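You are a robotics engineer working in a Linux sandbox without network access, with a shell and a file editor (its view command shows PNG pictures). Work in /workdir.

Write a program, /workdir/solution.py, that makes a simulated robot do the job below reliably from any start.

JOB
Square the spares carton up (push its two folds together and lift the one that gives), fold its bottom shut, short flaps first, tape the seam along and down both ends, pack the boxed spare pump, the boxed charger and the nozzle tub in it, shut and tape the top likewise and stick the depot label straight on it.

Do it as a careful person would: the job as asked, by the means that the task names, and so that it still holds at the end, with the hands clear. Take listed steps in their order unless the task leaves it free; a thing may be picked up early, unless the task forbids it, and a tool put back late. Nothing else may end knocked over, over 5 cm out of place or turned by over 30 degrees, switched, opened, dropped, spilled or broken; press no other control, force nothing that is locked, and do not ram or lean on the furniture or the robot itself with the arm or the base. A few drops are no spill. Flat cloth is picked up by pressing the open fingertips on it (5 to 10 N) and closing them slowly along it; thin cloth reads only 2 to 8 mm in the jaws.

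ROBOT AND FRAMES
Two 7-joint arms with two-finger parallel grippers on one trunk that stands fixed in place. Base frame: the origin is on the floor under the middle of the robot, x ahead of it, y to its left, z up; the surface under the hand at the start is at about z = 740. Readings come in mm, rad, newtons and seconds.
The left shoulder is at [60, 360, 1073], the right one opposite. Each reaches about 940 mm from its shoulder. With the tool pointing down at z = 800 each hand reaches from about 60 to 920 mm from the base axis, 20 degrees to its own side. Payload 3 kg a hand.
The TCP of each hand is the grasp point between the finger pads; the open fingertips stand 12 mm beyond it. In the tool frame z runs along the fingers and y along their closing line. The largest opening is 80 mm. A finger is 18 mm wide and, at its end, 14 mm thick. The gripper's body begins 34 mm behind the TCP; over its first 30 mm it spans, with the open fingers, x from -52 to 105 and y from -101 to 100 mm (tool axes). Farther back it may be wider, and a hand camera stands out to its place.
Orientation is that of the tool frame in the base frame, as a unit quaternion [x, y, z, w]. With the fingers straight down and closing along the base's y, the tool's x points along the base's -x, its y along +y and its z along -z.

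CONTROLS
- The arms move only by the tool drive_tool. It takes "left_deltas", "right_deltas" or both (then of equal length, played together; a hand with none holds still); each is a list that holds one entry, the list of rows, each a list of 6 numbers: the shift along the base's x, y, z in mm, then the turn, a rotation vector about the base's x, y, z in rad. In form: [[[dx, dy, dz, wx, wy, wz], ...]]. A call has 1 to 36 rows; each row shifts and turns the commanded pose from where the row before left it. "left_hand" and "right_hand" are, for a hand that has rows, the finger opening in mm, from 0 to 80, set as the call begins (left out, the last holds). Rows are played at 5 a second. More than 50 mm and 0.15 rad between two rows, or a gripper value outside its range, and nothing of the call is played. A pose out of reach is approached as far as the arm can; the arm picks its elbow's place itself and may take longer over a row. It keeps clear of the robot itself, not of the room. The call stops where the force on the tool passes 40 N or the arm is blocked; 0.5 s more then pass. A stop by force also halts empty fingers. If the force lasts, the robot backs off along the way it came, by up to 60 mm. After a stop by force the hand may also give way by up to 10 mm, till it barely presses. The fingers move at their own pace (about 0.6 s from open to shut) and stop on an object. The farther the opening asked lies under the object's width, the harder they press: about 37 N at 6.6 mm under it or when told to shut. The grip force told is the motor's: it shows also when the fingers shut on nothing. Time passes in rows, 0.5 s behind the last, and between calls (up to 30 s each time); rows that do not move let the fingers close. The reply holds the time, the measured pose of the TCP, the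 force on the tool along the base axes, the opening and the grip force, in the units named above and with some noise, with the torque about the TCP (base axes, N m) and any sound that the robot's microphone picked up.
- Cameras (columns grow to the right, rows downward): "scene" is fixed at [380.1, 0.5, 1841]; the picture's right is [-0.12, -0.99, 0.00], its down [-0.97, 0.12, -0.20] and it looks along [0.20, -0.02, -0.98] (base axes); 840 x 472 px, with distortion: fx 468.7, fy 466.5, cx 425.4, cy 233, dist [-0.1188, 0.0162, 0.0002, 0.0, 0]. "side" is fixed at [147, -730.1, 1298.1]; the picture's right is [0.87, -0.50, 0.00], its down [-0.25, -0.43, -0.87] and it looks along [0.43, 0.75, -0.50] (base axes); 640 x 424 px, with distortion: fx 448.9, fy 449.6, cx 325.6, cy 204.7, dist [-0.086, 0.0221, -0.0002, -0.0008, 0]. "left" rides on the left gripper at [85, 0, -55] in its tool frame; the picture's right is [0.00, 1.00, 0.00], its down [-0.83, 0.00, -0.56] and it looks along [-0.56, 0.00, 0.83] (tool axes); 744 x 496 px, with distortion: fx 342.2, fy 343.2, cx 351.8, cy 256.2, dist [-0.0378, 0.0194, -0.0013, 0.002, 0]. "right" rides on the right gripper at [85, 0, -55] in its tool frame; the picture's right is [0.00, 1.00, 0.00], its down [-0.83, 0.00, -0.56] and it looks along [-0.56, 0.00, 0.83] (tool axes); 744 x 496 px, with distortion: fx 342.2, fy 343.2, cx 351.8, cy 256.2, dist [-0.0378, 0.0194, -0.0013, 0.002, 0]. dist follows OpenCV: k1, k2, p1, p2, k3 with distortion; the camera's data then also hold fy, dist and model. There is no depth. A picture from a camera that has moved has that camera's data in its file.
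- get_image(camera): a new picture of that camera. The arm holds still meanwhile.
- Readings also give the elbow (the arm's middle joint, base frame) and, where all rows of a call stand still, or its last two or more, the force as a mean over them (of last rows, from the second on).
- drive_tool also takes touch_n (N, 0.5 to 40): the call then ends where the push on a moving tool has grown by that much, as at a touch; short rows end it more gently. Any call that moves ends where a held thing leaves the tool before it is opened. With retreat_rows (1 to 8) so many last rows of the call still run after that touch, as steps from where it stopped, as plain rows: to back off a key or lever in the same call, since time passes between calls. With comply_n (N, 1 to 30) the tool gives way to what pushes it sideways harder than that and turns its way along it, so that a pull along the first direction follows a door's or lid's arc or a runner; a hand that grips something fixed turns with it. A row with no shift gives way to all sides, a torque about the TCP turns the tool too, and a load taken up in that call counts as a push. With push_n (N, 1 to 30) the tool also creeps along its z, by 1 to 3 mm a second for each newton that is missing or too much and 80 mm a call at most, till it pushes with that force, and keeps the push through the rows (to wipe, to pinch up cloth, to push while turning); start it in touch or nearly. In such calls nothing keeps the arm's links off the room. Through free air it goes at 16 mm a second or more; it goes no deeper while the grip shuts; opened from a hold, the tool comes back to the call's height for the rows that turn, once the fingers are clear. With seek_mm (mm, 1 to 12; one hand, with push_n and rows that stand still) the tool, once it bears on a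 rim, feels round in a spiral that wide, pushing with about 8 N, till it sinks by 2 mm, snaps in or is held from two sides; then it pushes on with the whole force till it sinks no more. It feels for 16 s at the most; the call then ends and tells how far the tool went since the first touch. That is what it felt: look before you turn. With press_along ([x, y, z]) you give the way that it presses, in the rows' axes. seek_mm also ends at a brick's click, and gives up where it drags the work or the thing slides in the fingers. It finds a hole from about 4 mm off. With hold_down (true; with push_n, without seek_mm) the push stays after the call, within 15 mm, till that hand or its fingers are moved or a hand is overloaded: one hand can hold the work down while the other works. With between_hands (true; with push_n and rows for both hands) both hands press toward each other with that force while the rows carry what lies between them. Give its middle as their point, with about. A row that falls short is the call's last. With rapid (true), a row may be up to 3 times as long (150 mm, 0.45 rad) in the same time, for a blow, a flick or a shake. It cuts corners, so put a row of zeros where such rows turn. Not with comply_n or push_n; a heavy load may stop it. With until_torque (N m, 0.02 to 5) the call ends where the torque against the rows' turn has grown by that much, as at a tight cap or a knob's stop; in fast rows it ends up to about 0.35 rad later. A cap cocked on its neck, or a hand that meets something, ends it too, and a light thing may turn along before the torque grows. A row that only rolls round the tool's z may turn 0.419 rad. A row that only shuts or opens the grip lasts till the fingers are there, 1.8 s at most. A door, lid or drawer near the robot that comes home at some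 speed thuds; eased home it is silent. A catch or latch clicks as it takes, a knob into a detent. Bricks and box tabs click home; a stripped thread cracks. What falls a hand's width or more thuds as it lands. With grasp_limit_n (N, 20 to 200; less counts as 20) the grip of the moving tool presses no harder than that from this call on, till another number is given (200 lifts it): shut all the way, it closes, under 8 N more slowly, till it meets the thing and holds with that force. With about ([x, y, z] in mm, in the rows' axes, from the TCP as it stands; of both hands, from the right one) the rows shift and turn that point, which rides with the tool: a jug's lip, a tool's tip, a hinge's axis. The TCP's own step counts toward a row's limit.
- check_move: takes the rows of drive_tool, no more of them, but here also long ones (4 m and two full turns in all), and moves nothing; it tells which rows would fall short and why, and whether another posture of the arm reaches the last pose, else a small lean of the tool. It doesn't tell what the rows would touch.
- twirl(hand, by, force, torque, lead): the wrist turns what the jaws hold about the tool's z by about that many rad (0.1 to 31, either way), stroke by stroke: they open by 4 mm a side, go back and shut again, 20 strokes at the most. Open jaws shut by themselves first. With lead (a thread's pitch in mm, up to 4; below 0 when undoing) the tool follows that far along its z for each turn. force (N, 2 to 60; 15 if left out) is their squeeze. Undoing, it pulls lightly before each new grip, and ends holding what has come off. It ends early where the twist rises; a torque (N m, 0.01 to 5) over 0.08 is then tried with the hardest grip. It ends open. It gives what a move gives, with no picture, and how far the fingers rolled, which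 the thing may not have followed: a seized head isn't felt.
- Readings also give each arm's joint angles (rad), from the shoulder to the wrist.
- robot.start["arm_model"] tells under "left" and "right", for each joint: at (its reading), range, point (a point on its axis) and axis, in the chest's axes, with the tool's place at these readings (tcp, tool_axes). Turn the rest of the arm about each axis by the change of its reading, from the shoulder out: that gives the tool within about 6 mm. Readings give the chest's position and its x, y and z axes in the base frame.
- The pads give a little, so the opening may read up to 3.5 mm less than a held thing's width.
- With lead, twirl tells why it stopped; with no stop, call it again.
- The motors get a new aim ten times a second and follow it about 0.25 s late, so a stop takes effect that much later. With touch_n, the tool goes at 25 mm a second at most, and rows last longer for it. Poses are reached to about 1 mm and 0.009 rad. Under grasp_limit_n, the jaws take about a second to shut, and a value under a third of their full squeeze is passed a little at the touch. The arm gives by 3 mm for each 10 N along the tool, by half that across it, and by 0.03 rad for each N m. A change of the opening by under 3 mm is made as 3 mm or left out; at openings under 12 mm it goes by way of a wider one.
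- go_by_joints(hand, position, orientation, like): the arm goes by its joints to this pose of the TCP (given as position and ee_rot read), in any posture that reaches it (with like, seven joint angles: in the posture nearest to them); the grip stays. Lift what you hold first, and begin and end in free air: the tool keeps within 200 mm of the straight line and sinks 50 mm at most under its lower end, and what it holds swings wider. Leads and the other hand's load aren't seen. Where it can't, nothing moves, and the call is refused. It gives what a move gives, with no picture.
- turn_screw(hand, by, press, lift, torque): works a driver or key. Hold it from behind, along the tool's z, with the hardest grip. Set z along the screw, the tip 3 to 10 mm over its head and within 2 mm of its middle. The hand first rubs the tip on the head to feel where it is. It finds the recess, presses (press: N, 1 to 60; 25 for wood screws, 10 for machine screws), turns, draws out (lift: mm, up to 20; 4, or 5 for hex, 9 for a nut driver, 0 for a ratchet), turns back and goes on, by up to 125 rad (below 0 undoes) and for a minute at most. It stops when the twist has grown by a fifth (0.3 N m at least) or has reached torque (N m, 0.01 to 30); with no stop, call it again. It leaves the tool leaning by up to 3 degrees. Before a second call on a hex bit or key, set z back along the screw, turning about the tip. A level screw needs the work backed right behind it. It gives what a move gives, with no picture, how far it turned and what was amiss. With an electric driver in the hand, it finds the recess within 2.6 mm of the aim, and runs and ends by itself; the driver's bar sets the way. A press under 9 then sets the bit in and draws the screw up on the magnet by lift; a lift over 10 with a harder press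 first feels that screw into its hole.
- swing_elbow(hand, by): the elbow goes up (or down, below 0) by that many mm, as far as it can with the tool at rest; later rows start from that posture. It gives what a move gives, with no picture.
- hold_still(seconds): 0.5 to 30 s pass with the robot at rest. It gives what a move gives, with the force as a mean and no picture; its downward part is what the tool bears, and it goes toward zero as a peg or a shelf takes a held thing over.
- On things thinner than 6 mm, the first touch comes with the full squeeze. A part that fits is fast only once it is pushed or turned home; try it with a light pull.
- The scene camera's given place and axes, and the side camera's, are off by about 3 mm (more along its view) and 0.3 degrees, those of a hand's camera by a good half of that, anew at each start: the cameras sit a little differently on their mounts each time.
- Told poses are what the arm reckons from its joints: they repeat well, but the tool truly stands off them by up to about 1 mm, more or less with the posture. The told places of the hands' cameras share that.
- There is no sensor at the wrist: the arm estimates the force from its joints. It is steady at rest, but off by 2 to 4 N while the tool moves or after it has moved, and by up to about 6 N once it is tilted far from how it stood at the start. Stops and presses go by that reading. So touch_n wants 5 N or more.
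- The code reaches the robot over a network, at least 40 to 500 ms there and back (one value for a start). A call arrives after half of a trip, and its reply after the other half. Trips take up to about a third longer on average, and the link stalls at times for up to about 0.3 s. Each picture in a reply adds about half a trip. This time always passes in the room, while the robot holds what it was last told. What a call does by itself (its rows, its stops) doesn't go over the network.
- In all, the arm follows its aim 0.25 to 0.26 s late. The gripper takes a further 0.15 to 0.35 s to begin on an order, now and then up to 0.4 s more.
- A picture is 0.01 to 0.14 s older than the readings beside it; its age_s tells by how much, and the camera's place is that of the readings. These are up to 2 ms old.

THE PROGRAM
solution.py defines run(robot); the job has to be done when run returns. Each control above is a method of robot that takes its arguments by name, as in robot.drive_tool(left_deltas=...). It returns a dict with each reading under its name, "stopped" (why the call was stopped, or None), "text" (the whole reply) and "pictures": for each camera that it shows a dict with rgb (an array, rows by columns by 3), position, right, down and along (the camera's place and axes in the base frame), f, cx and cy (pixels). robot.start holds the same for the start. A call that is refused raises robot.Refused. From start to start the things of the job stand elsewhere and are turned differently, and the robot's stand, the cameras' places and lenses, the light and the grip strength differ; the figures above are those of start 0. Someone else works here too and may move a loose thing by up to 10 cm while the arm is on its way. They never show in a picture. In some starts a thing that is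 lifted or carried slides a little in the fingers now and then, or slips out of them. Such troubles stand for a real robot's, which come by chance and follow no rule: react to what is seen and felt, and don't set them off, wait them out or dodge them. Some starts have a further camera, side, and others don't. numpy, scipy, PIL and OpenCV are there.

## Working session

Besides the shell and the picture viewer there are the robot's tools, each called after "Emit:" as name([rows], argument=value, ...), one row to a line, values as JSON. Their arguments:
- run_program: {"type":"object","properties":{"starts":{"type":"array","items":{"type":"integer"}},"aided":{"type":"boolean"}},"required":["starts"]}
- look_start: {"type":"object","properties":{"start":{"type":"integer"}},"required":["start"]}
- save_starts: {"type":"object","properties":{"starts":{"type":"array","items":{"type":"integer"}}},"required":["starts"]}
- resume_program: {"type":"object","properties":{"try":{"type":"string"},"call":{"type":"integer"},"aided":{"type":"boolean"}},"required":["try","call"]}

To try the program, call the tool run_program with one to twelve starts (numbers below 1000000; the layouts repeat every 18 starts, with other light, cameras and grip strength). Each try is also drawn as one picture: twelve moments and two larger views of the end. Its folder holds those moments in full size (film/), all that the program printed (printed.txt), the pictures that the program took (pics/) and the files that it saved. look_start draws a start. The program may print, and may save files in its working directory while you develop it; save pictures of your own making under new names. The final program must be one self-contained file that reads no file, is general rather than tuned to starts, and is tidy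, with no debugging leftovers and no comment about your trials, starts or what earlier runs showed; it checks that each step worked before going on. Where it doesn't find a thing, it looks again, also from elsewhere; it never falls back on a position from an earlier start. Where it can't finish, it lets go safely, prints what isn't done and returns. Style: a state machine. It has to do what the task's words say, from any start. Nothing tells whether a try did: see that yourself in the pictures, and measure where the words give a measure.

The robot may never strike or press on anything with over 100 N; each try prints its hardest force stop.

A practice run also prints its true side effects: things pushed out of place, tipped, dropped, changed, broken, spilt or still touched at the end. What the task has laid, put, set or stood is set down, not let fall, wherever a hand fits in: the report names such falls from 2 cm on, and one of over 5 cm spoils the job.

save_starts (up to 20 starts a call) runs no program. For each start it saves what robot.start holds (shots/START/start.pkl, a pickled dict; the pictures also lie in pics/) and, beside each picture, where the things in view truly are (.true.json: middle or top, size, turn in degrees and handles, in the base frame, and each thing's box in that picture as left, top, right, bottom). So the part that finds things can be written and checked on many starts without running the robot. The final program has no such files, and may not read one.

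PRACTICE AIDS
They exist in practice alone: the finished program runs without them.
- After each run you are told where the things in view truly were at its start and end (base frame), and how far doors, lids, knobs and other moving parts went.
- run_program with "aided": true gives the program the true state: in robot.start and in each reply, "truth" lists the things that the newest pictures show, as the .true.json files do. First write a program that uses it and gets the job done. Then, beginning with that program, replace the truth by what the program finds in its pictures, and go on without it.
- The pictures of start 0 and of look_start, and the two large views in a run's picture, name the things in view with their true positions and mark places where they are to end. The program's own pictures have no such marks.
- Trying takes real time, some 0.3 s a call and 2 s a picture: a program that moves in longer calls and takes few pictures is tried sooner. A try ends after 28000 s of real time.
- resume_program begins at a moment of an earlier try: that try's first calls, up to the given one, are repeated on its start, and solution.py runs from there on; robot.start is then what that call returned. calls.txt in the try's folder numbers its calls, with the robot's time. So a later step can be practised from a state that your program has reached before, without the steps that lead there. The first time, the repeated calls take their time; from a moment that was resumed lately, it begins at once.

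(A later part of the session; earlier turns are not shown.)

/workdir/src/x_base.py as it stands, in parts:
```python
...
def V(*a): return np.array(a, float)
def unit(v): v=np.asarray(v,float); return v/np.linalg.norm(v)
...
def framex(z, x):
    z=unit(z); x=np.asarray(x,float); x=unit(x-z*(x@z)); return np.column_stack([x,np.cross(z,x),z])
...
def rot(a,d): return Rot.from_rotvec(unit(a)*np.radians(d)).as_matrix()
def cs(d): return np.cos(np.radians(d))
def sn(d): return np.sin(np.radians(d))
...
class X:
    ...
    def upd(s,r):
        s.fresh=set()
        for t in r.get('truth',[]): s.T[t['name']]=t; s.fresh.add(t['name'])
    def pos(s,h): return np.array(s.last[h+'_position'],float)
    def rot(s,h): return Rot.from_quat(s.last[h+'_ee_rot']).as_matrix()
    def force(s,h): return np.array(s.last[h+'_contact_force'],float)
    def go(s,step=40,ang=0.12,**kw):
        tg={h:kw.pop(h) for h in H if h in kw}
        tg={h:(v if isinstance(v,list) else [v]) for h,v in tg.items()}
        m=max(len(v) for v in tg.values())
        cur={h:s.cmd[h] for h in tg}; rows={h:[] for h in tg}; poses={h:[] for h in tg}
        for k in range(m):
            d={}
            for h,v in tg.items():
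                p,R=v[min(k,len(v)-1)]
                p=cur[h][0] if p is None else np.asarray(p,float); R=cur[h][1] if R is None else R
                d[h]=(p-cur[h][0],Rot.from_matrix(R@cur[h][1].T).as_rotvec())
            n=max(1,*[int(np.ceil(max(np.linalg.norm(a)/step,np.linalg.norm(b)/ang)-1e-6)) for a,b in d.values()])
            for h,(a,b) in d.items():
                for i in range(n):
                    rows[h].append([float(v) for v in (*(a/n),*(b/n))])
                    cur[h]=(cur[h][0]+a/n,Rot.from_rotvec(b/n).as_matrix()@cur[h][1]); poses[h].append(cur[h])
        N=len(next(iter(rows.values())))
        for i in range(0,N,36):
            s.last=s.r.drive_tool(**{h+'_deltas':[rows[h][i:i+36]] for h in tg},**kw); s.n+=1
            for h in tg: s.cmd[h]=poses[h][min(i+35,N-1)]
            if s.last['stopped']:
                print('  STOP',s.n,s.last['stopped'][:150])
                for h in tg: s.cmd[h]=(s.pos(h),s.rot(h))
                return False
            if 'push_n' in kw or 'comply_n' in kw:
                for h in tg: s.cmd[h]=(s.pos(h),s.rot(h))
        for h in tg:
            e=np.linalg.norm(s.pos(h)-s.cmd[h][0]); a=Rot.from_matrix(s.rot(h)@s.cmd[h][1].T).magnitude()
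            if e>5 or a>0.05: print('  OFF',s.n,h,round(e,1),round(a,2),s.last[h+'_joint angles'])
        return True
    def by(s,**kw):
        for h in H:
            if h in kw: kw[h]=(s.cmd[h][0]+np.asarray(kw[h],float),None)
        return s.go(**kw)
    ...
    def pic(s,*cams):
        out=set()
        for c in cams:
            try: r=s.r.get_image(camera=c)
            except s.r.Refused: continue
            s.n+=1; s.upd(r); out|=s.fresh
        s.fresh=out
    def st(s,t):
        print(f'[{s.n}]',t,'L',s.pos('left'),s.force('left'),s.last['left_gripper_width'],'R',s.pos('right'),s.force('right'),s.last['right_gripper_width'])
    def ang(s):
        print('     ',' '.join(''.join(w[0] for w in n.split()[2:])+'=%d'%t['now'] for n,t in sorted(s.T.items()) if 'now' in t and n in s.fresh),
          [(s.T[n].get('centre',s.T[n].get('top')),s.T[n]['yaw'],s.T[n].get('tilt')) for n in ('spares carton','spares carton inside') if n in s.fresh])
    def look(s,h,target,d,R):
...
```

Emit:
run_program(starts=[16], aided=true)

```text
start 16: the program ran to its end; ended at 49 s after 27 calls; force stops 0; side effects: none; picture: runs/005_start16/film.png
truly, at the start (base frame, mm): spares carton middle [610.0, -107.0, 742.0], turned -84.0 degrees; boxed spare pump middle [620.0, 175.0, 763.0], turned -1.0 degrees; spares carton inside top [566.0, -111.0, 828.0], turned -84.0 degrees; boxed charger middle [563.0, 286.0, 759.0], turned -125.0 degrees; nozzle tub middle [803.0, -146.0, 759.0], turned 87.0 degrees; depot label middle [767.0, 147.0, 815.0], turned -79.0 degrees; spares carton front bottom flap middle [517.0, -116.0, 742.0], turned to 0.0 degrees (shut 90.0, open 0.0); spares carton left bottom flap middle [517.0, -81.0, 749.0],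 turned to 0.0 degrees (shut 90.0, open 0.0); spares carton back bottom flap middle [533.0, -285.0, 752.0], turned to 0.0 degrees (shut 90.0, open 0.0); spares carton left wall middle [606.0, -72.0, 749.0], turned to 2.0 degrees (shut 90.0, open 0.0); spares carton back wall middle [627.0, -276.0, 752.0], turned to 178.0 degrees (shut 90.0, open 0.0); spares carton right bottom flap middle [541.0, -319.0, 745.0], turned to -0.0 degrees (shut 90.0, open 0.0); spares carton right wall middle [630.0, -311.0, 745.0], turned to 2.0 degrees (shut 90.0, open 0.0); label feeder middle [793.0, 152.0, 777.0], turned -79.0 degrees; spares carton left top flap middle [696.0, -63.0, 749.0], turned to 0.0 degrees (shut 90.0, open 0.0); spares carton front top flap middle [703.0, -97.0, 742.0], turned to 0.0 degrees (shut 90.0, open 0.0)
truly, at the end (base frame, mm): spares carton middle [610.0, -105.0, 742.0], turned -84.0 degrees; boxed spare pump middle [620.0, 175.0, 763.0], turned -1.0 degrees; spares carton inside top [566.0, -110.0, 828.0], turned -84.0 degrees; boxed charger middle [563.0, 286.0, 759.0], turned -125.0 degrees; nozzle tub middle [803.0, -146.0, 759.0], turned 87.0 degrees; depot label middle [767.0, 147.0, 815.0], turned -79.0 degrees; spares carton left wall middle [607.0, -71.0, 749.0], turned to 2.0 degrees (shut 90.0, open 0.0); spares carton left top flap middle [696.0, -62.0, 749.0], turned to 0.1 degrees (shut 90.0, open 0.0); spares carton left bottom flap middle [517.0, -79.0, 749.0], turned to 0.1 degrees (shut 90.0, open 0.0); red tape gun middle [691.0, -466.0, 769.0], turned -12.0 degrees; spares carton front top flap middle [703.0, -96.0, 742.0], turned to 0.0 degrees (shut 90.0, open 0.0); spares carton front bottom flap middle [517.0, -115.0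, 742.0], turned to 0.0 degrees (shut 90.0, open 0.0); spares carton right wall middle [630.0, -310.0, 745.0], turned to 2.0 degrees (shut 90.0, open 0.0); spares carton back wall middle [627.0, -275.0, 752.0], turned to 178.0 degrees (shut 90.0, open 0.0); spares carton right bottom flap middle [541.0, -318.0, 745.0], turned to -0.0 degrees (shut 90.0, open 0.0); spares carton right top flap middle [720.0, -301.0, 745.0], turned to -0.0 degrees (shut 90.0, open 0.0)
truly, parts that move: spares carton front bottom flap turns from 90 (shut) to 0 (open) degrees: 0 at the start, 0 to 0 on the way, 0 at the end; spares carton left bottom flap turns from 90 (shut) to 0 (open) degrees: 0 at the start, 0 to 0.1 on the way, 0.1 at the end; spares carton back bottom flap turns from 90 (shut) to 0 (open) degrees: 0 at the start, 0 to 0.2 on the way, 0.2 at the end; spares carton left wall turns from 90 (shut) to 0 (open) degrees: 2 at the start, 2 to 2 on the way, 2 at the end; spares carton back wall turns from 90 (shut) to 0 (open) degrees: 178 at the start, 178 to 178 on the way, 178 at the end; spares carton right bottom flap turns from 90 (shut) to 0 (open) degrees: -0 at the start, -0 to -0 on the way, -0 at the end; spares carton right wall turns from 90 (shut) to 0 (open) degrees: 2 at the start, 2 to 2 on the way, 2 at the end; spares carton left top flap turns from 90 (shut) to 0 (open) degrees: 0 at the start, 0 to 0.1 on the way, 0.1 at the end
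] 40.0 R [ 639.3 -408.   757. ] [-0.8  0.3  1.6] 40.0
[6] push L [596.9  23.1 754. ] [ 0.5 -1.2 -1. ] 40.0 R [ 639.4 -407.   756.7] [ 0.7 -0.8 -0.1] 40.0
[7] push L [596.8  23.1 754.1] [ 0.4 -1.6 -1.3] 40.0 R [ 639.1 -405.6  756.4] [-0.3  0.8  0.8] 40.0
[8] push L [596.9  23.1 754.1] [ 0.5 -1.7 -1.4] 40.0 R [ 639.1 -403.8  756.3] [0.1 0.7 0.5] 40.0
[9] push L [596.9  23.1 754. ] [ 0.5 -1.7 -1.4] 40.0 R [ 638.2 -402.5  756.8] [ 0.6 -0.4 -1. ] 40.0
[10] push L [596.9  23.4 754. ] [ 0.2 -0.8 -1. ] 40.0 R [ 638.1 -401.2  756. ] [ 0.6 -1.5  0.5] 40.0
[11] push L [597.   23.6 754.2] [ 0.1  0.8 -1.3] 40.0 R [ 637.9 -400.8  756. ] [ 0.5 -3.2 -0.6] 40.0
[12] push L [597.2  24.3 753.9] [-0.4  2.6 -0.7] 40.0 R [ 637.7 -400.3  756. ] [ 0.9 -5.7 -0.8] 40.0
[13] 5 L [597.3  24.7 753.9] [-0.5  3.5 -0.7] 40.0 R [ 638.1 -399.3  763.6] [ 0.2 -5.9 -0.2] 40.0
[14] 10 L [597.2  25.3 753.9] [ 0.   4.3 -1.1] 40.0 R [ 637.7 -398.2  778.8] [-0.9 -6.3 -1.5] 40.0
      bbf=0 bw=178 fbf=0 lbf=0 ltf=0 lw=2 rbf=0 rtf=0 rw=2 [([610.0, -102.0, 747.0], -84.0, 3), ([565.0, -103.0, 834.0], -84.0, None)]
[16] 20 L [597.1  23.3 753.9] [-0.1 -2.2 -0.9] 40.0 R [ 636.2 -387.5  807.6] [ 1.2 -1.7 -1.4] 40.0
[17] 30 L [597.   23.3 753.9] [ 0.  -2.2 -0.9] 40.0 R [ 635.3 -375.1  834.7] [ 0.7  0.  -1.4] 40.0
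      bbf=0 bw=178 fbf=0 ftf=0 lbf=0 ltf=0 lw=2 rbf=0 rw=2 [([610.0, -105.0, 742.0], -84.0, 0), ([566.0, -110.0, 828.0], -84.0, None)]
[19] 40 L [597.1  23.3 753.9] [ 0.4 -2.3 -1.1] 40.0 R [ 633.7 -358.5  859.3] [-1.5 -1.6 -1.7] 40.0
[20] 50 L [597.   23.2 753.9] [ 0.4 -2.4 -1.1] 40.0 R [ 631.5 -336.8  880.4] [ 0.8  0.  -1.8] 40.0
      bbf=0 btf=0 bw=178 fbf=0 ftf=0 lbf=0 ltf=0 lw=2 rbf=0 rw=2 [([610.0, -105.0, 742.0], -84.0, 0), ([566.0, -110.0, 828.0], -84.0, None)]
[22] back L [597.1  23.3 753.9] [ 0.4 -2.2 -1.1] 40.0 R [ 635.4 -377.4  880. ] [ 0.1 -0.2 -2.3] 40.0
      bbf=0 bw=178 fbf=0 ftf=0 lbf=0 ltf=0 lw=2 rbf=0 rw=2 [([610.0, -105.0, 742.0], -84.0, 0), ([566.0, -110.0, 828.0], -84.0, None)]
[24] back L [597.1  23.3 753.9] [ 0.5 -2.2 -1.1] 40.0 R [ 639.7 -417.8  880.2] [-1.5  1.1 -1.3] 40.0
      bbf=0 bw=178 fbf=0 ftf=0 lbf=0 ltf=0 lw=2 rbf=0 rw=2 [([610.0, -105.0, 742.0], -84.0, 0), ([566.0, -110.0, 828.0], -84.0, None)]
      bbf=0 bw=178 fbf=0 ftf=0 lbf=0 ltf=0 lw=2 rbf=0 rw=2 [([610.0, -105.0, 742.0], -84.0, 0), ([566.0, -110.0, 828.0], -84.0, None)]
      bbf=0 bw=178 fbf=0 ftf=0 lbf=0 ltf=0 lw=2 rbf=0 rw=2 [([610.0, -105.0, 742.0], -84.0, 0), ([566.0, -110.0, 828.0], -84.0, None)]
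```

```bash
cd /workdir; cat src/x_base.py - > solution.py <<'EOF'
def run(robot):
    x=X(robot)
    c=x.T['spares carton']; O=V(*c['centre'][:2],740)
    u=unit((V(*x.T['spares carton back wall']['pivot'])-O)*V(1,1,0)); w=np.cross(UP,u)
    P=lambda a,b,z:O+u*a+w*b+UP*z
    RL=framex(-UP*cs(20)+u*sn(20),-u); RR=framex(-UP,u)
    x.go(left=(P(-140,0,150),RL),right=(P(315,0,150),RR),left_hand=40,right_hand=40)
    x.go(left=(P(-140,0,60),framex(-UP,-u)),right=(P(315,0,60),RR))
    x.go(left=(P(-140,0,13.5),None),right=(P(315,0,15),RR),step=15)
    x.go(left=(P(-131,0,13.5),None),right=(P(295,0,15),RR),step=5)
    for k in range(10):
        x.by(right=-u*1.5); x.st('push'); x.upd(x.last); x.ang()
        if x.force('right')@u>33: break
    x.pic('side'); x.ang()
    u0=(x.cmd['right'][0]-O)@u
    def arc(t): return P(u0-170*(cs(2)-cs(t)),0,16+170*(sn(t)-sn(2)))
    for t in (5,10,20,30,40,50):
        x.go(right=(arc(t),RR),step=6); x.st(t)
        if t in(10,30,50): x.pic('side'); x.ang()
    x.by(right=u*40,step=4); x.st('back'); x.pic('side'); x.ang()
    x.by(right=u*40,step=4); x.st('back'); x.pic('side'); x.ang()
    r=robot.hold_still(seconds=10); x.pic('side'); x.ang()
EOF
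```

```text
(no output)
```

Emit:
run_program(starts=[16], aided=true)

```text
start 16: the program ran to its end; ended at 52 s after 30 calls; force stops 1, the hardest at 40 N; side effects: none; picture: runs/006_start16/film.png
truly, at the start (base frame, mm): spares carton middle [610.0, -107.0, 742.0], turned -84.0 degrees; boxed spare pump middle [620.0, 175.0, 763.0], turned -1.0 degrees; spares carton inside top [566.0, -111.0, 828.0], turned -84.0 degrees; boxed charger middle [563.0, 286.0, 759.0], turned -125.0 degrees; nozzle tub middle [803.0, -146.0, 759.0], turned 87.0 degrees; depot label middle [767.0, 147.0, 815.0], turned -79.0 degrees; spares carton front bottom flap middle [517.0, -116.0, 742.0], turned to 0.0 degrees (shut 90.0, open 0.0); spares carton left bottom flap middle [517.0, -81.0, 749.0], turned to 0.0 degrees (shut 90.0, open 0.0); spares carton back bottom flap middle [533.0, -285.0, 752.0], turned to 0.0 degrees (shut 90.0, open 0.0); spares carton left wall middle [606.0, -72.0, 749.0], turned to 2.0 degrees (shut 90.0, open 0.0); spares carton back wall middle [627.0, -276.0, 752.0], turned to 178.0 degrees (shut 90.0, open 0.0); spares carton right bottom flap middle [541.0, -319.0, 745.0], turned to -0.0 degrees (shut 90.0, open 0.0); spares carton right wall middle [630.0, -311.0, 745.0], turned to 2.0 degrees (shut 90.0, open 0.0); label feeder middle [793.0, 152.0, 777.0], turned -79.0 degrees; spares carton left top flap middle [696.0, -63.0, 749.0], turned to 0.0 degrees (shut 90.0, open 0.0); spares carton front top flap middle [703.0, -97.0, 742.0], turned to 0.0 degrees (shut 90.0, open 0.0)
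truly, at the end (base frame, mm): spares carton middle [611.0, -101.0, 742.0], turned -84.0 degrees; boxed spare pump middle [620.0, 175.0, 763.0], turned -1.0 degrees; spares carton inside top [566.0, -106.0, 828.0], turned -84.0 degrees; boxed charger middle [563.0, 286.0, 759.0], turned -125.0 degrees; nozzle tub middle [803.0, -146.0, 759.0], turned 87.0 degrees; depot label middle [767.0, 147.0, 815.0], turned -79.0 degrees; spares carton left wall middle [607.0, -65.0, 757.0], turned to 7.8 degrees (shut 90.0, open 0.0); spares carton left bottom flap middle [518.0, -74.0, 757.0], turned to 0.0 degrees (shut 90.0, open 0.0); spares carton left top flap middle [697.0, -56.0, 757.0], turned to -0.0 degrees (shut 90.0, open 0.0); red tape gun middle [691.0, -466.0, 769.0], turned -12.0 degrees; spares carton front bottom flap middle [517.0, -111.0, 742.0], turned to 0.1 degrees (shut 90.0, open 0.0); spares carton front top flap middle [704.0, -92.0, 742.0], turned to 0.2 degrees (shut 90.0, open 0.0); spares carton right wall middle [631.0, -305.0, 753.0], turned to 7.8 degrees (shut 90.0, open 0.0); spares carton back wall middle [627.0, -269.0, 769.0], turned to 172.2 degrees (shut 90.0, open 0.0); spares carton right bottom flap middle [542.0, -314.0, 753.0], turned to -0.1 degrees (shut 90.0, open 0.0); spares carton right top flap middle [721.0, -296.0, 753.0], turned to -0.1 degrees (shut 90.0, open 0.0)
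truly, parts that move: spares carton front bottom flap turns from 90 (shut) to 0 (open) degrees: 0 at the start, 0 to 0.1 on the way, 0.1 at the end; spares carton left bottom flap turns from 90 (shut) to 0 (open) degrees: 0 at the start, 0 to 0 on the way, 0 at the end; spares carton back bottom flap turns from 90 (shut) to 0 (open) degrees: 0 at the start, 0 to 0 on the way, 0 at the end; spares carton left wall turns from 90 (shut) to 0 (open) degrees: 2 at the start, 2 to 47.9 on the way, 7.8 at the end; spares carton back wall turns from 90 (shut) to 0 (open) degrees: 178 at the start, 132.1 to 178 on the way, 172.2 at the end; spares carton right bottom flap turns from 90 (shut) to 0 (open) degrees: -0 at the start, -0.1 to -0 on the way, -0.1 at the end; spares carton right wall turns from 90 (shut) to 0 (open) degrees: 2 at the start, 2 to 47.9 on the way, 7.8 at the end; spares carton left top flap turns from 90 (shut) to 0 (open) degrees: 0 at the start, 0 to 0 on the way, -0 at the end
13.5  1.8] 40.3 R [ 637.7 -394.   755.6] [  4.  -18.9  -0.2] 40.0
      bbf=0 btf=0 bw=178 fbf=0 lbf=0 ltf=0 lw=2 rbf=0 rw=2 [([610.0, -97.0, 742.0], -85.0, 0), ([566.0, -102.0, 828.0], -85.0, None)]
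      bbf=0 btf=0 bw=178 fbf=0 lbf=0 ltf=0 lw=2 rbf=0 rw=2 [([610.0, -97.0, 742.0], -85.0, 0), ([566.0, -102.0, 828.0], -85.0, None)]
  OFF 16 right 8.2 0.01 [0.007, 0.618, -0.059, 2.08, 0.056, 0.443, -1.754]
[16] 5 L [597.3  30.1 753.7] [-2.8 13.7  1.7] 40.3 R [ 637.4 -393.2  765.4] [  3.2 -17.3  -2.3] 40.0
  OFF 17 right 8.1 0.01 [0.012, 0.579, -0.059, 2.093, 0.051, 0.468, -1.747]
[17] 10 L [597.3  30.3 753.6] [-2.9 13.8  1.8] 40.3 R [ 637.  -391.1  780.6] [  3.3 -16.6  -0.9] 40.0
      bbf=0 bw=169 fbf=0 lbf=0 ltf=0 lw=10 rbf=0 rtf=0 rw=10 [([610.0, -97.0, 742.0], -85.0, 0), ([565.0, -101.0, 828.0], -85.0, None)]
  OFF 19 right 8.3 0.01 [0.023, 0.511, -0.061, 2.112, 0.04, 0.518, -1.728]
[19] 20 L [597.5  31.  753.6] [-3.2 15.1  1.2] 40.3 R [ 636.7 -383.7  809.6] [ -0.5 -17.2   3.4] 40.0
  OFF 20 right 8.1 0.01 [0.042, 0.443, -0.058, 2.128, 0.03, 0.569, -1.7]
[20] 30 L [597.5  31.4 753.5] [-3.  15.7  1.1] 40.3 R [ 635.6 -370.4  838.5] [  2.  -16.4   5.5] 40.0
      bbf=0 bw=148 fbf=0 lbf=0 ltf=0 lw=31 rbf=0 rtf=0 rw=31 [([610.0, -97.0, 742.0], -85.0, 0), ([566.0, -101.0, 828.0], -85.0, None)]
  OFF 22 right 7.7 0.01 [0.066, 0.384, -0.051, 2.138, 0.021, 0.616, -1.663]
[22] 40 L [597.3  32.  753. ] [-2.7 16.1  0.5] 40.3 R [ 633.8 -352.1  864.2] [  0.7 -16.1   8.8] 40.0
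  STOP 23 stopped in row 4 (right hand): the force on the tool passed its limit at 40 N (the readings are from after the stop); the commanded pose is now the me
[23] 50 L [597.4  29.9 753.2] [ 0.  -1.1 -1.1] 40.0 R [ 633.3 -342.1  871.8] [ 1.3 -2.4 -2.6] 40.0
      bbf=0 bw=132 fbf=0 ftf=0 lbf=0 ltf=0 lw=47 rbf=0 rtf=0 rw=47 [([610.0, -100.0, 743.0], -85.0, 1), ([566.0, -103.0, 830.0], -85.0, None)]
[25] back L [597.5  29.5 753.1] [ 0.2 -2.8 -0.6] 40.0 R [ 637.1 -381.9  871.3] [-0.6  1.   1.3] 40.0
      bw=172 fbf=0 ftf=0 lbf=0 ltf=0 lw=7 rbf=0 rtf=0 rw=7 [([611.0, -101.0, 742.0], -84.0, 0), ([566.0, -106.0, 828.0], -84.0, None)]
[27] back L [597.4  29.5 753.2] [ 0.3 -2.8 -0.6] 40.0 R [ 640.9 -422.   871.1] [-2.1  0.7 -0.8] 40.0
      bw=172 fbf=0 ftf=0 lbf=0 ltf=0 lw=7 rbf=0 rtf=0 rw=7 [([611.0, -101.0, 742.0], -84.0, 0), ([566.0, -106.0, 828.0], -84.0, None)]
      bw=172 fbf=0 ftf=0 lbf=0 ltf=0 lw=7 rbf=0 rtf=0 rw=7 [([611.0, -101.0, 742.0], -84.0, 0), ([566.0, -106.0, 828.0], -84.0, None)]
```

```bash
cd /workdir; head -12 runs/006_start16/printed.txt; cat src/x_base.py - > solution.py <<'EOF'
def run(robot):
    x=X(robot); x.pic('side'); x.ang()
    def fr():
        c=x.T['spares carton']; O=V(*c['centre'][:2],740)
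        u=V(cs(c['yaw']),sn(c['yaw']),0); w=np.cross(UP,u)
        return u,lambda a,b,z:O+u*a+w*b+UP*z
    u,P=fr()
    def arc(t):
        r=150 if t>60 else 160
        return P(120+r*cs(t)+3*sn(t)+9,0,3+r*sn(t)-3*cs(t)+12) if t>=90 else P(120+171*cs(t)+3*sn(t)+9,0,171*sn(t)-5)
    x.go(left=(P(-135,0,14),None),right=(arc(33),None),step=3); x.st('relax'); x.upd(x.last); x.ang()
    x.go(left=[(P(-170,0,40),None),(P(-300,0,250),None)]); x.upd(x.last); x.ang()
    for t in (45,60,75,90):
        u,P=fr(); x.go(right=(arc(t),None),step=8); x.st(t); x.upd(x.last); x.ang()
    for top in (90,110,125,140,155):
        u,P=fr(); x.go(right=[(arc(t),None) for t in range(90,top+1,5)],step=15); x.st(top); x.upd(x.last); x.ang()
        u,P=fr(); x.go(right=[(arc(t),None) for t in range(top,29,-5)],step=15); x.st('back'); x.upd(x.last); x.ang()
        x.pic('side'); x.ang()
        u,P=fr(); x.go(right=[(arc(t),None) for t in range(35,91,5)],step=15)
EOF
```

```text
[5] push L [597.   24.2 754.1] [ 0.   0.5 -1.5] 40.0 R [ 638.5 -400.1  755. ] [ 1.1 -2.8 -1.9] 40.0
      bbf=0 btf=0 bw=178 fbf=0 lbf=0 ltf=0 lw=2 rbf=0 rw=2 [([610.0, -104.0, 742.0], -85.0, 0), ([566.0, -108.0, 829.0], -85.0, None)]
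[6] push L [597.   24.7 753.8] [-0.7  2.1 -1.4] 40.0 R [ 638.5 -399.5  755.5] [ 1.3 -4.9 -1.6] 40.0
      bbf=0 btf=0 bw=178 fbf=0 lbf=0 ltf=0 lw=2 rbf=0 rw=2 [([610.0, -103.0, 742.0], -85.0, 0), ([566.0, -107.0, 829.0], -85.0, None)]
[7] push L [596.9  25.3 753.7] [-1.   3.7 -0.7] 40.0 R [ 638.7 -399.   755.7] [ 1.8 -6.1 -1.8] 40.0
      bbf=0 btf=0 bw=178 fbf=0 lbf=0 ltf=0 lw=2 rbf=0 rw=2 [([610.0, -103.0, 742.0], -84.0, 0), ([566.0, -107.0, 829.0], -84.0, None)]
[8] push L [596.9  26.  753.6] [-1.1  4.9 -0.7] 40.0 R [ 638.4 -398.4  755.3] [ 2.5 -7.1 -2.2] 40.0
      bbf=0 btf=0 bw=178 fbf=0 lbf=0 ltf=0 lw=2 rbf=0 rw=2 [([610.0, -102.0, 742.0], -85.0, 0), ([566.0, -106.0, 828.0], -85.0, None)]
[9] push L [597.2  26.7 753.6] [-1.3  6.8 -0.1] 40.2 R [ 637.9 -397.2  755.3] [ 3.2 -9.8 -2.3] 40.0
      bbf=0 btf=0 bw=178 fbf=0 lbf=0 ltf=0 lw=2 rbf=0 rw=2 [([610.0, -101.0, 742.0], -85.0, 0), ([566.0, -105.0, 828.0], -85.0, None)]
  OFF 10 right 5.3 0.01 [-0.002, 0.642, -0.054, 2.068, 0.063, 0.429, -1.77]
[10] push L [597.2  27.1 753.6] [-1.6  7.8  0.1] 40.2 R [ 637.7 -396.8  755.3] [  3.1 -10.4  -2.5] 40.0
```

Emit:
resume_program(try="006_start16", call=20, aided=true)

```text
start 16: the program ran to its end; ended at 99 s after 27 calls; force stops 0; side effects: none; picture: runs/007_start16/film.png
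truly, at the start (base frame, mm): spares carton middle [610.0, -107.0, 742.0], turned -84.0 degrees; boxed spare pump middle [620.0, 175.0, 763.0], turned -1.0 degrees; spares carton inside top [566.0, -111.0, 828.0], turned -84.0 degrees; boxed charger middle [563.0, 286.0, 759.0], turned -125.0 degrees; nozzle tub middle [803.0, -146.0, 759.0], turned 87.0 degrees; depot label middle [767.0, 147.0, 815.0], turned -79.0 degrees; spares carton front bottom flap middle [517.0, -116.0, 742.0], turned to 0.0 degrees (shut 90.0, open 0.0); spares carton left bottom flap middle [517.0, -81.0, 749.0], turned to 0.0 degrees (shut 90.0, open 0.0); spares carton back bottom flap middle [533.0, -285.0, 752.0], turned to 0.0 degrees (shut 90.0, open 0.0); spares carton left wall middle [606.0, -72.0, 749.0], turned to 2.0 degrees (shut 90.0, open 0.0); spares carton back wall middle [627.0, -276.0, 752.0], turned to 178.0 degrees (shut 90.0, open 0.0); spares carton right bottom flap middle [541.0, -319.0, 745.0], turned to -0.0 degrees (shut 90.0, open 0.0); spares carton right wall middle [630.0, -311.0, 745.0], turned to 2.0 degrees (shut 90.0, open 0.0); label feeder middle [793.0, 152.0, 777.0], turned -79.0 degrees; spares carton left top flap middle [696.0, -63.0, 749.0], turned to 0.0 degrees (shut 90.0, open 0.0); spares carton front top flap middle [703.0, -97.0, 742.0], turned to 0.0 degrees (shut 90.0, open 0.0)
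truly, at the end (base frame, mm): spares carton middle [608.0, -72.0, 742.0], turned -85.0 degrees; boxed spare pump middle [620.0, 175.0, 763.0], turned -1.0 degrees; spares carton inside top [563.0, -75.0, 828.0], turned -85.0 degrees; boxed charger middle [563.0, 286.0, 759.0], turned -125.0 degrees; nozzle tub middle [803.0, -146.0, 759.0], turned 87.0 degrees; depot label middle [767.0, 147.0, 815.0], turned -79.0 degrees; spares carton back wall middle [621.0, -241.0, 753.0], turned to 177.4 degrees (shut 90.0, open 0.0); spares carton right wall middle [624.0, -276.0, 746.0], turned to 2.6 degrees (shut 90.0, open 0.0); spares carton back top flap middle [715.0, -234.0, 753.0], turned to 0.0 degrees (shut 90.0, open 0.0); spares carton back bottom flap middle [528.0, -249.0, 753.0], turned to -0.0 degrees (shut 90.0, open 0.0); spares carton right top flap middle [714.0, -269.0, 746.0], turned to -0.1 degrees (shut 90.0, open 0.0); spares carton right bottom flap middle [535.0, -283.0, 746.0], turned to -0.0 degrees (shut 90.0, open 0.0); spares carton left wall middle [605.0, -37.0, 749.0], turned to 2.6 degrees (shut 90.0, open 0.0); spares carton front bottom flap middle [514.0, -79.0, 742.0], turned to 0.2 degrees (shut 90.0, open 0.0); spares carton front top flap middle [701.0, -64.0, 742.0], turned to 0.1 degrees (shut 90.0, open 0.0); spares carton left top flap middle [695.0, -30.0, 749.0], turned to 0.1 degrees (shut 90.0, open 0.0)
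truly, parts that move: spares carton front bottom flap turns from 90 (shut) to 0 (open) degrees: 0 at the start, 0 to 0.2 on the way, 0.2 at the end; spares carton left bottom flap turns from 90 (shut) to 0 (open) degrees: 0 at the start, 0 to 0.1 on the way, 0.1 at the end; spares carton back bottom flap turns from 90 (shut) to 0 (open) degrees: 0 at the start, 0 to 0 on the way, -0 at the end; spares carton left wall turns from 90 (shut) to 0 (open) degrees: 2 at the start, 2 to 31.4 on the way, 2.6 at the end; spares carton back wall turns from 90 (shut) to 0 (open) degrees: 178 at the start, 148.6 to 178 on the way, 177.4 at the end; spares carton right bottom flap turns from 90 (shut) to 0 (open) degrees: -0 at the start, -0 to -0 on the way, -0 at the end; spares carton right wall turns from 90 (shut) to 0 (open) degrees: 2 at the start, 2 to 31.4 on the way, 2.6 at the end; spares carton left top flap turns from 90 (shut) to 0 (open) degrees: 0 at the start, 0 to 0.1 on the way, 0.1 at the end
4, 0.33, 0.023, 2.1, -0.014, 0.714, -1.375]
  OFF 16 right 8.3 0.01 [0.367, 0.435, 0.063, 2.014, -0.044, 0.696, -1.215]
[16] 125 L [583.5 193.8 990.6] [-0.5 -0.4 -1.3] 40.0 R [ 610.1 -110.   875.9] [-0.7 -2.  -1.4] 40.0
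      bbf=0 btf=0 bw=177 fbf=0 ftf=0 lbf=0 ltf=0 lw=2 rbf=0 rw=2 [([608.0, -72.0, 742.0], -85.0, 0), ([563.0, -75.0, 828.0], -85.0, None)]
  OFF 17 right 8.1 0.01 [0.072, 0.482, -0.038, 2.135, 0.035, 0.525, -1.665]
[17] back L [583.5 193.8 990.6] [ 0.1 -0.6 -1.6] 40.0 R [ 630.8 -342.6  816.5] [-0.8  0.   0. ] 40.0
      bbf=0 btf=0 bw=177 fbf=0 ftf=0 rbf=0 rtf=0 rw=2 [([608.0, -72.0, 742.0], -85.0, 0), ([563.0, -75.0, 828.0], -85.0, None)]
      bbf=0 btf=0 bw=177 fbf=0 ftf=0 rbf=0 rtf=0 rw=2 [([608.0, -72.0, 742.0], -85.0, 0), ([563.0, -75.0, 828.0], -85.0, None)]
  OFF 19 right 8.1 0.01 [0.255, 0.33, 0.03, 2.1, -0.019, 0.714, -1.372]
  OFF 20 right 8.7 0.01 [0.426, 0.511, 0.047, 1.969, -0.04, 0.667, -1.173]
[20] 140 L [583.5 193.8 990.6] [ 0.5 -0.9 -1.4] 40.0 R [608.  -80.7 849.2] [-0.8 -2.1  0.3] 40.0
      bbf=0 btf=0 bw=177 fbf=0 ftf=0 lbf=0 ltf=0 lw=2 rbf=0 rw=2 [([608.0, -72.0, 742.0], -85.0, 0), ([563.0, -75.0, 828.0], -85.0, None)]
  OFF 21 right 8.2 0.01 [0.082, 0.483, -0.049, 2.135, 0.045, 0.525, -1.67]
[21] back L [583.4 193.9 990.6] [ 0.9 -0.5 -1. ] 40.0 R [ 630.8 -342.3  816.9] [-1.4  1.4  1.3] 40.0
      bbf=0 btf=0 bw=177 fbf=0 ftf=0 rbf=0 rtf=0 rw=2 [([608.0, -72.0, 742.0], -85.0, 0), ([563.0, -75.0, 828.0], -85.0, None)]
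      bbf=0 btf=0 bw=177 fbf=0 ftf=0 rbf=0 rtf=0 rw=2 [([608.0, -72.0, 742.0], -85.0, 0), ([563.0, -75.0, 828.0], -85.0, None)]
  OFF 23 right 7.8 0.01 [0.267, 0.328, 0.017, 2.101, -0.012, 0.714, -1.375]
  OFF 24 right 8.2 0.01 [0.463, 0.595, 0.042, 1.925, -0.044, 0.625, -1.138]
[24] 155 L [583.5 193.8 990.6] [ 1.3 -0.8 -1.4] 40.0 R [605.8 -59.2 817.4] [-1.8 -1.1  0.1] 40.0
      bbf=0 btf=0 bw=177 fbf=0 ftf=0 lbf=0 ltf=0 lw=2 rbf=0 rw=2 [([608.0, -72.0, 742.0], -85.0, 0), ([563.0, -75.0, 828.0], -85.0, None)]
  OFF 25 right 7.8 0.01 [0.087, 0.483, -0.054, 2.135, 0.051, 0.525, -1.676]
[25] back L [583.4 193.9 990.6] [ 1.2 -0.4 -1.1] 40.0 R [ 630.6 -343.   816.6] [-1.8  0.4  1.7] 40.0
      bbf=0 btf=0 bw=177 fbf=0 ftf=0 rbf=0 rtf=0 rw=2 [([608.0, -72.0, 742.0], -85.0, 0), ([563.0, -75.0, 828.0], -85.0, None)]
      bbf=0 btf=0 bw=177 fbf=0 ftf=0 rbf=0 rtf=0 rw=2 [([608.0, -72.0, 742.0], -85.0, 0), ([563.0, -75.0, 828.0], -85.0, None)]
  OFF 27 right 8.2 0.01 [0.274, 0.33, 0.012, 2.1, -0.01, 0.714, -1.377]
```

```bash
cd /workdir; python3 - <<'EOF'
s=open('src/x_base.py').read()
s=s.replace("""            if e>5 or a>0.05: print('  OFF',s.n,h,round(e,1),round(a,2),s.last[h+'_joint angles'])
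""","""            if (e>3 or a>0.03) and np.linalg.norm(s.force(h))<4:
                print('  OFF',s.n,h,round(e,1),round(a,2),s.last[h+'_joint angles']); s.cmd[h]=(s.pos(h),s.rot(h))
        s.upd(s.last)
""").replace("""                return False
""","""                s.upd(s.last); return False
""")
s=s.replace("""          [(s.T[n].get('centre',s.T[n].get('top')),s.T[n]['yaw'],s.T[n].get('tilt')) for n in ('spares carton','spares carton inside') if n in s.fresh])""","""          *[(V(*s.T[n].get('centre',s.T[n].get('top'))).astype(int).tolist(),s.T[n]['yaw'],s.T[n].get('tilt')) for n in ('spares carton','spares carton inside') if n in s.fresh][:1])""")
open('src/x_base.py','w').write(s)
EOF
cat src/x_base.py - > solution.py <<'EOF'
def run(robot):
    x=X(robot)
    def fr():
        c=x.T['spares carton']; O=V(*c['centre'][:2],740)
        u=V(cs(c['yaw']),sn(c['yaw']),0); w=np.cross(UP,u)
        return u,lambda a,b,z:O+u*a+w*b+UP*z
    u,P=fr()
    RL=framex(-UP*cs(22)+u*sn(22),-u); RR=framex(-UP,u)
    x.go(left=(P(-145,0,150),RL),right=(P(315,0,150),RR),left_hand=40,right_hand=40)
    x.go(left=(P(-145,0,50),RL),right=(P(315,0,50),RR))
    x.go(left=(P(-145,0,15.5),None),right=(P(315,0,15),RR),step=10); x.st('down')
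    x.go(left=(P(-133,0,15.5),None),right=(P(295,0,15),RR),step=5)
    for k in range(10):
        x.by(right=-u*4); x.st('push')
        if x.force('right')@u>18: break
    u0=(x.cmd['right'][0]-P(0,0,0))@u
    def arc0(t): return P(u0-170*(cs(2)-cs(t))+min(1,(t-2)/40)*16,0,16+170*(sn(t)-sn(2)))
    x.go(right=[(arc0(t),RR) for t in (5,10,20,30,40)],step=8); x.st(40); x.pic('side'); x.ang()
    def arc(t):
        r=150
        return P(120+r*cs(t)+3*sn(t)+9,0,3+r*sn(t)-3*cs(t)+12) if t>=90 else P(120+171*cs(t)+3*sn(t)+9,0,171*sn(t)-2)
    for t in (50,60,68):
        u,P=fr(); x.go(right=(arc(t),None),step=8); x.st(t); x.ang()
    x.go(left=[(P(-170,0,40),None),(P(-300,0,250),None)]); x.ang()
    for t in (75,90):
        u,P=fr(); x.go(right=(arc(t),None),step=8); x.ang()
    for top in (110,125,140):
        u,P=fr(); x.go(right=[(arc(t),None) for t in range(top-15,top+1,5)],step=15); x.st(top); x.ang()
    u,P=fr(); x.go(right=[(arc(t),None) for t in range(top,29,-5)],step=15); x.st('back'); x.ang()
    x.pic('side'); x.ang()
EOF
```

```text
(no output)
```

Emit:
run_program(starts=[16], aided=true)

```text
start 16: the program ran to its end; ended at 44 s after 24 calls; force stops 2, the hardest at 47 N; side effects: none; picture: runs/008_start16/film.png
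truly, at the start (base frame, mm): spares carton middle [610.0, -107.0, 742.0], turned -84.0 degrees; boxed spare pump middle [620.0, 175.0, 763.0], turned -1.0 degrees; spares carton inside top [566.0, -111.0, 828.0], turned -84.0 degrees; boxed charger middle [563.0, 286.0, 759.0], turned -125.0 degrees; nozzle tub middle [803.0, -146.0, 759.0], turned 87.0 degrees; depot label middle [767.0, 147.0, 815.0], turned -79.0 degrees; spares carton front bottom flap middle [517.0, -116.0, 742.0], turned to 0.0 degrees (shut 90.0, open 0.0); spares carton left bottom flap middle [517.0, -81.0, 749.0], turned to 0.0 degrees (shut 90.0, open 0.0); spares carton back bottom flap middle [533.0, -285.0, 752.0], turned to 0.0 degrees (shut 90.0, open 0.0); spares carton left wall middle [606.0, -72.0, 749.0], turned to 2.0 degrees (shut 90.0, open 0.0); spares carton back wall middle [627.0, -276.0, 752.0], turned to 178.0 degrees (shut 90.0, open 0.0); spares carton right bottom flap middle [541.0, -319.0, 745.0], turned to -0.0 degrees (shut 90.0, open 0.0); spares carton right wall middle [630.0, -311.0, 745.0], turned to 2.0 degrees (shut 90.0, open 0.0); label feeder middle [793.0, 152.0, 777.0], turned -79.0 degrees; spares carton left top flap middle [696.0, -63.0, 749.0], turned to 0.0 degrees (shut 90.0, open 0.0); spares carton front top flap middle [703.0, -97.0, 742.0], turned to 0.0 degrees (shut 90.0, open 0.0)
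truly, at the end (base frame, mm): spares carton middle [608.0, -74.0, 742.0], turned -84.0 degrees; boxed spare pump middle [622.0, 195.0, 763.0], turned -12.0 degrees; spares carton inside top [564.0, -79.0, 828.0], turned -84.0 degrees; boxed charger middle [563.0, 286.0, 759.0], turned -125.0 degrees; nozzle tub middle [803.0, -146.0, 759.0], turned 87.0 degrees; depot label middle [767.0, 147.0, 815.0], turned -79.0 degrees; spares carton left wall middle [605.0, -39.0, 749.0], turned to 2.0 degrees (shut 90.0, open 0.0); spares carton right wall middle [629.0, -278.0, 745.0], turned to 2.0 degrees (shut 90.0, open 0.0); spares carton back wall middle [626.0, -243.0, 752.0], turned to 178.0 degrees (shut 90.0, open 0.0); spares carton left top flap middle [694.0, -30.0, 749.0], turned to 0.1 degrees (shut 90.0, open 0.0); spares carton left bottom flap middle [515.0, -48.0, 749.0], turned to 0.1 degrees (shut 90.0, open 0.0); spares carton right bottom flap middle [540.0, -287.0, 745.0], turned to 0.0 degrees (shut 90.0, open 0.0); spares carton right top flap middle [719.0, -269.0, 745.0], turned to 0.0 degrees (shut 90.0, open 0.0); red tape gun middle [691.0, -466.0, 769.0], turned -12.0 degrees; spares carton back bottom flap middle [532.0, -253.0, 751.0], turned to 0.3 degrees (shut 90.0, open 0.0); spares carton back top flap middle [719.0, -234.0, 751.0], turned to 0.2 degrees (shut 90.0, open 0.0)
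truly, parts that move: spares carton front bottom flap turns from 90 (shut) to 0 (open) degrees: 0 at the start, 0 to 0 on the way, 0 at the end; spares carton left bottom flap turns from 90 (shut) to 0 (open) degrees: 0 at the start, 0 to 0.1 on the way, 0.1 at the end; spares carton back bottom flap turns from 90 (shut) to 0 (open) degrees: 0 at the start, 0 to 0.3 on the way, 0.3 at the end; spares carton left wall turns from 90 (shut) to 0 (open) degrees: 2 at the start, 2 to 2 on the way, 2 at the end; spares carton back wall turns from 90 (shut) to 0 (open) degrees: 178 at the start, 178 to 178 on the way, 178 at the end; spares carton right bottom flap turns from 90 (shut) to 0 (open) degrees: -0 at the start, -0 to -0 on the way, 0 at the end; spares carton right wall turns from 90 (shut) to 0 (open) degrees: 2 at the start, 2 to 2 on the way, 2 at the end; spares carton left top flap turns from 90 (shut) to 0 (open) degrees: 0 at the start, 0 to 0.1 on the way, 0.1 at the end
  27.  760.8] [-2.   0.4  9.6] 40.2 R [ 638.7 -386.4  755.2] [  0.  -12.9   0.5] 40.0
[10] push L [596.6  28.3 760.9] [-3.1  3.4  9.5] 40.2 R [ 638.2 -384.5  755.2] [  0.5 -16.3   0. ] 40.0
[11] push L [596.7  29.4 761.3] [-3.4  6.3 10.4] 40.2 R [ 638.3 -382.4  755.2] [  1.9 -20.3  -1.7] 39.9
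[12] 40 L [597.4  31.6 762. ] [-3.8 10.6 12.4] 40.2 R [ 636.4 -363.7  864. ] [  1.6 -30.7   6.1] 40.0
      btf=0 bw=178 fbf=0 ftf=0 lbf=0 ltf=0 lw=2 rbf=0 rtf=0 rw=2 ([608, -79, 774], -84.0, 15)
  STOP 14 stopped in row 3 (right hand): the force on the tool passed its limit at 47 N (the readings are from after the stop); the commanded pose is now the me
[14] 50 L [598.3  35.6 762.4] [ 0.2 -1.8  0.5] 39.9 R [ 636.8 -354.   868. ] [-0.3 -1.5  0. ] 40.0
      bw=178 fbf=0 ftf=0 lbf=0 ltf=0 lw=2 rbf=0 rtf=0 rw=2 ([608, -74, 742], -84.0, 0)
[15] 60 L [598.4  35.7 762.5] [-0.2 -1.3 -1.4] 40.0 R [ 630.1 -291.9  887.5] [-0.9 -1.3 -0.4] 40.0
      bbf=0 bw=178 fbf=0 ftf=0 lbf=0 ltf=0 lw=2 rbf=0 rtf=0 rw=2 ([608, -74, 742], -84.0, 0)
[16] 68 L [598.3  35.6 762.5] [-0.2 -1.4 -1.4] 40.0 R [ 628.4 -270.6  897.4] [-2.3 -1.7 -0.6] 40.0
      bbf=0 btf=0 bw=178 fbf=0 ftf=0 lbf=0 ltf=0 lw=2 rbf=0 rw=2 ([608, -74, 742], -84.0, 0)
  STOP 17 stopped in row 3 (left hand): the force on the tool passed its limit at 40 N (the readings are from after the stop); the commanded pose is now the mea
      bbf=0 btf=0 bw=178 fbf=0 ftf=0 lbf=0 ltf=0 lw=2 rtf=0 rw=2 ([608, -74, 742], -84.0, 0)
      bbf=0 btf=0 bw=178 fbf=0 ftf=0 lbf=0 ltf=0 lw=2 rbf=0 rw=2 ([608, -74, 742], -84.0, 0)
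      bbf=0 btf=0 bw=178 fbf=0 ftf=0 lbf=0 ltf=0 lw=2 rbf=0 rw=2 ([608, -74, 742], -84.0, 0)
[20] 110 L [597.3  63.2 773.8] [ 0.7  0.2 -1.1] 40.0 R [ 616.2 -156.1  896.8] [-2.4 -0.3  0.6] 40.0
      bbf=0 btf=0 bw=178 fbf=0 ftf=0 lbf=0 ltf=0 lw=2 rbf=0 rw=2 ([608, -74, 742], -84.0, 0)
[21] 125 L [597.3  63.2 773.8] [ 0.7  0.2 -1. ] 40.0 R [ 612.7 -121.3  880.4] [-0.9 -1.5  1.7] 40.0
      bbf=0 btf=0 bw=178 fbf=0 ftf=0 lbf=0 ltf=0 lw=2 rw=2 ([608, -74, 742], -84.0, 0)
[22] 140 L [597.4  63.3 773.8] [ 0.7  0.2 -1. ] 40.0 R [609.3 -91.6 854. ] [-0.7 -2.9 -0.3] 40.0
      bbf=0 btf=0 bw=178 fbf=0 ftf=0 lbf=0 ltf=0 lw=2 rw=2 ([608, -74, 742], -84.0, 0)
[23] back L [597.2  63.5 773.9] [ 1.1  0.2 -0.7] 40.0 R [ 636.6 -353.5  824.2] [ 0.7 -1.   0.4] 40.0
      bbf=0 btf=0 bw=178 lbf=0 ltf=0 lw=2 rbf=0 rtf=0 rw=2 ([608, -74, 742], -84.0, 0)
      bbf=0 btf=0 bw=178 lbf=0 ltf=0 lw=2 rbf=0 rtf=0 rw=2 ([608, -74, 742], -84.0, 0)
```

```bash
cd /workdir; cat src/x_base.py - > solution.py <<'EOF'
def run(robot):
    x=X(robot)
    def fr():
        c=x.T['spares carton']; O=V(*c['centre'][:2],740)
        u=V(cs(c['yaw']),sn(c['yaw']),0); w=np.cross(UP,u)
        return u,lambda a,b,z:O+u*a+w*b+UP*z
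    u,P=fr()
    RL=framex(-UP*cs(22)+u*sn(22),-u); RR=framex(-UP,u)
    x.go(left=(P(-145,0,150),framex(-UP,-u)),right=(P(315,0,150),RR),left_hand=40,right_hand=40)
    x.go(left=(P(-145,0,50),None),right=(P(315,0,50),RR))
    x.go(left=(P(-145,0,13.5),None),right=(P(315,0,15),RR),step=10)
    x.go(left=(P(-131,0,13.5),None),right=(P(295,0,15),RR),step=5)
    for k in range(10):
        x.by(right=-u*4)
        if x.force('right')@u>18: break
    u0=(x.cmd['right'][0]-P(0,0,0))@u
    def arc0(t): return P(u0-170*(cs(2)-cs(t))+min(1,(t-2)/40)*16,0,16+170*(sn(t)-sn(2)))
    x.go(right=[(arc0(t),RR) for t in (5,10,20,30,40)],step=8); x.st(40); x.pic('side'); x.ang()
    x.go(left=(x.cmd['left'][0]+UP*2-u*3,RL))
    def arc(t):
        r=150
        return P(120+r*cs(t)+3*sn(t)+9,0,3+r*sn(t)-3*cs(t)+12) if t>=90 else P(120+171*cs(t)+3*sn(t)+9,0,171*sn(t)-2)
    for t in (50,60,68):
        u,P=fr(); x.go(right=(arc(t),None),step=8); x.st(t); x.ang()
    x.go(left=[(P(-145,0,50),None),(P(-170,0,120),None),(P(-330,0,250),None)]); x.ang()
    for t in (75,90):
        u,P=fr(); x.go(right=(arc(t),None),step=8); x.ang()
    for top in (110,125,140):
        u,P=fr(); x.go(right=[(arc(t),None) for t in range(top-15,top+1,5)],step=15); x.st(top); x.ang()
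    u,P=fr(); x.go(right=[(arc(t),None) for t in range(top,29,-5)],step=15); x.st('back'); x.ang()
    x.pic('side'); x.ang()
EOF
```

```text
(no output)
```

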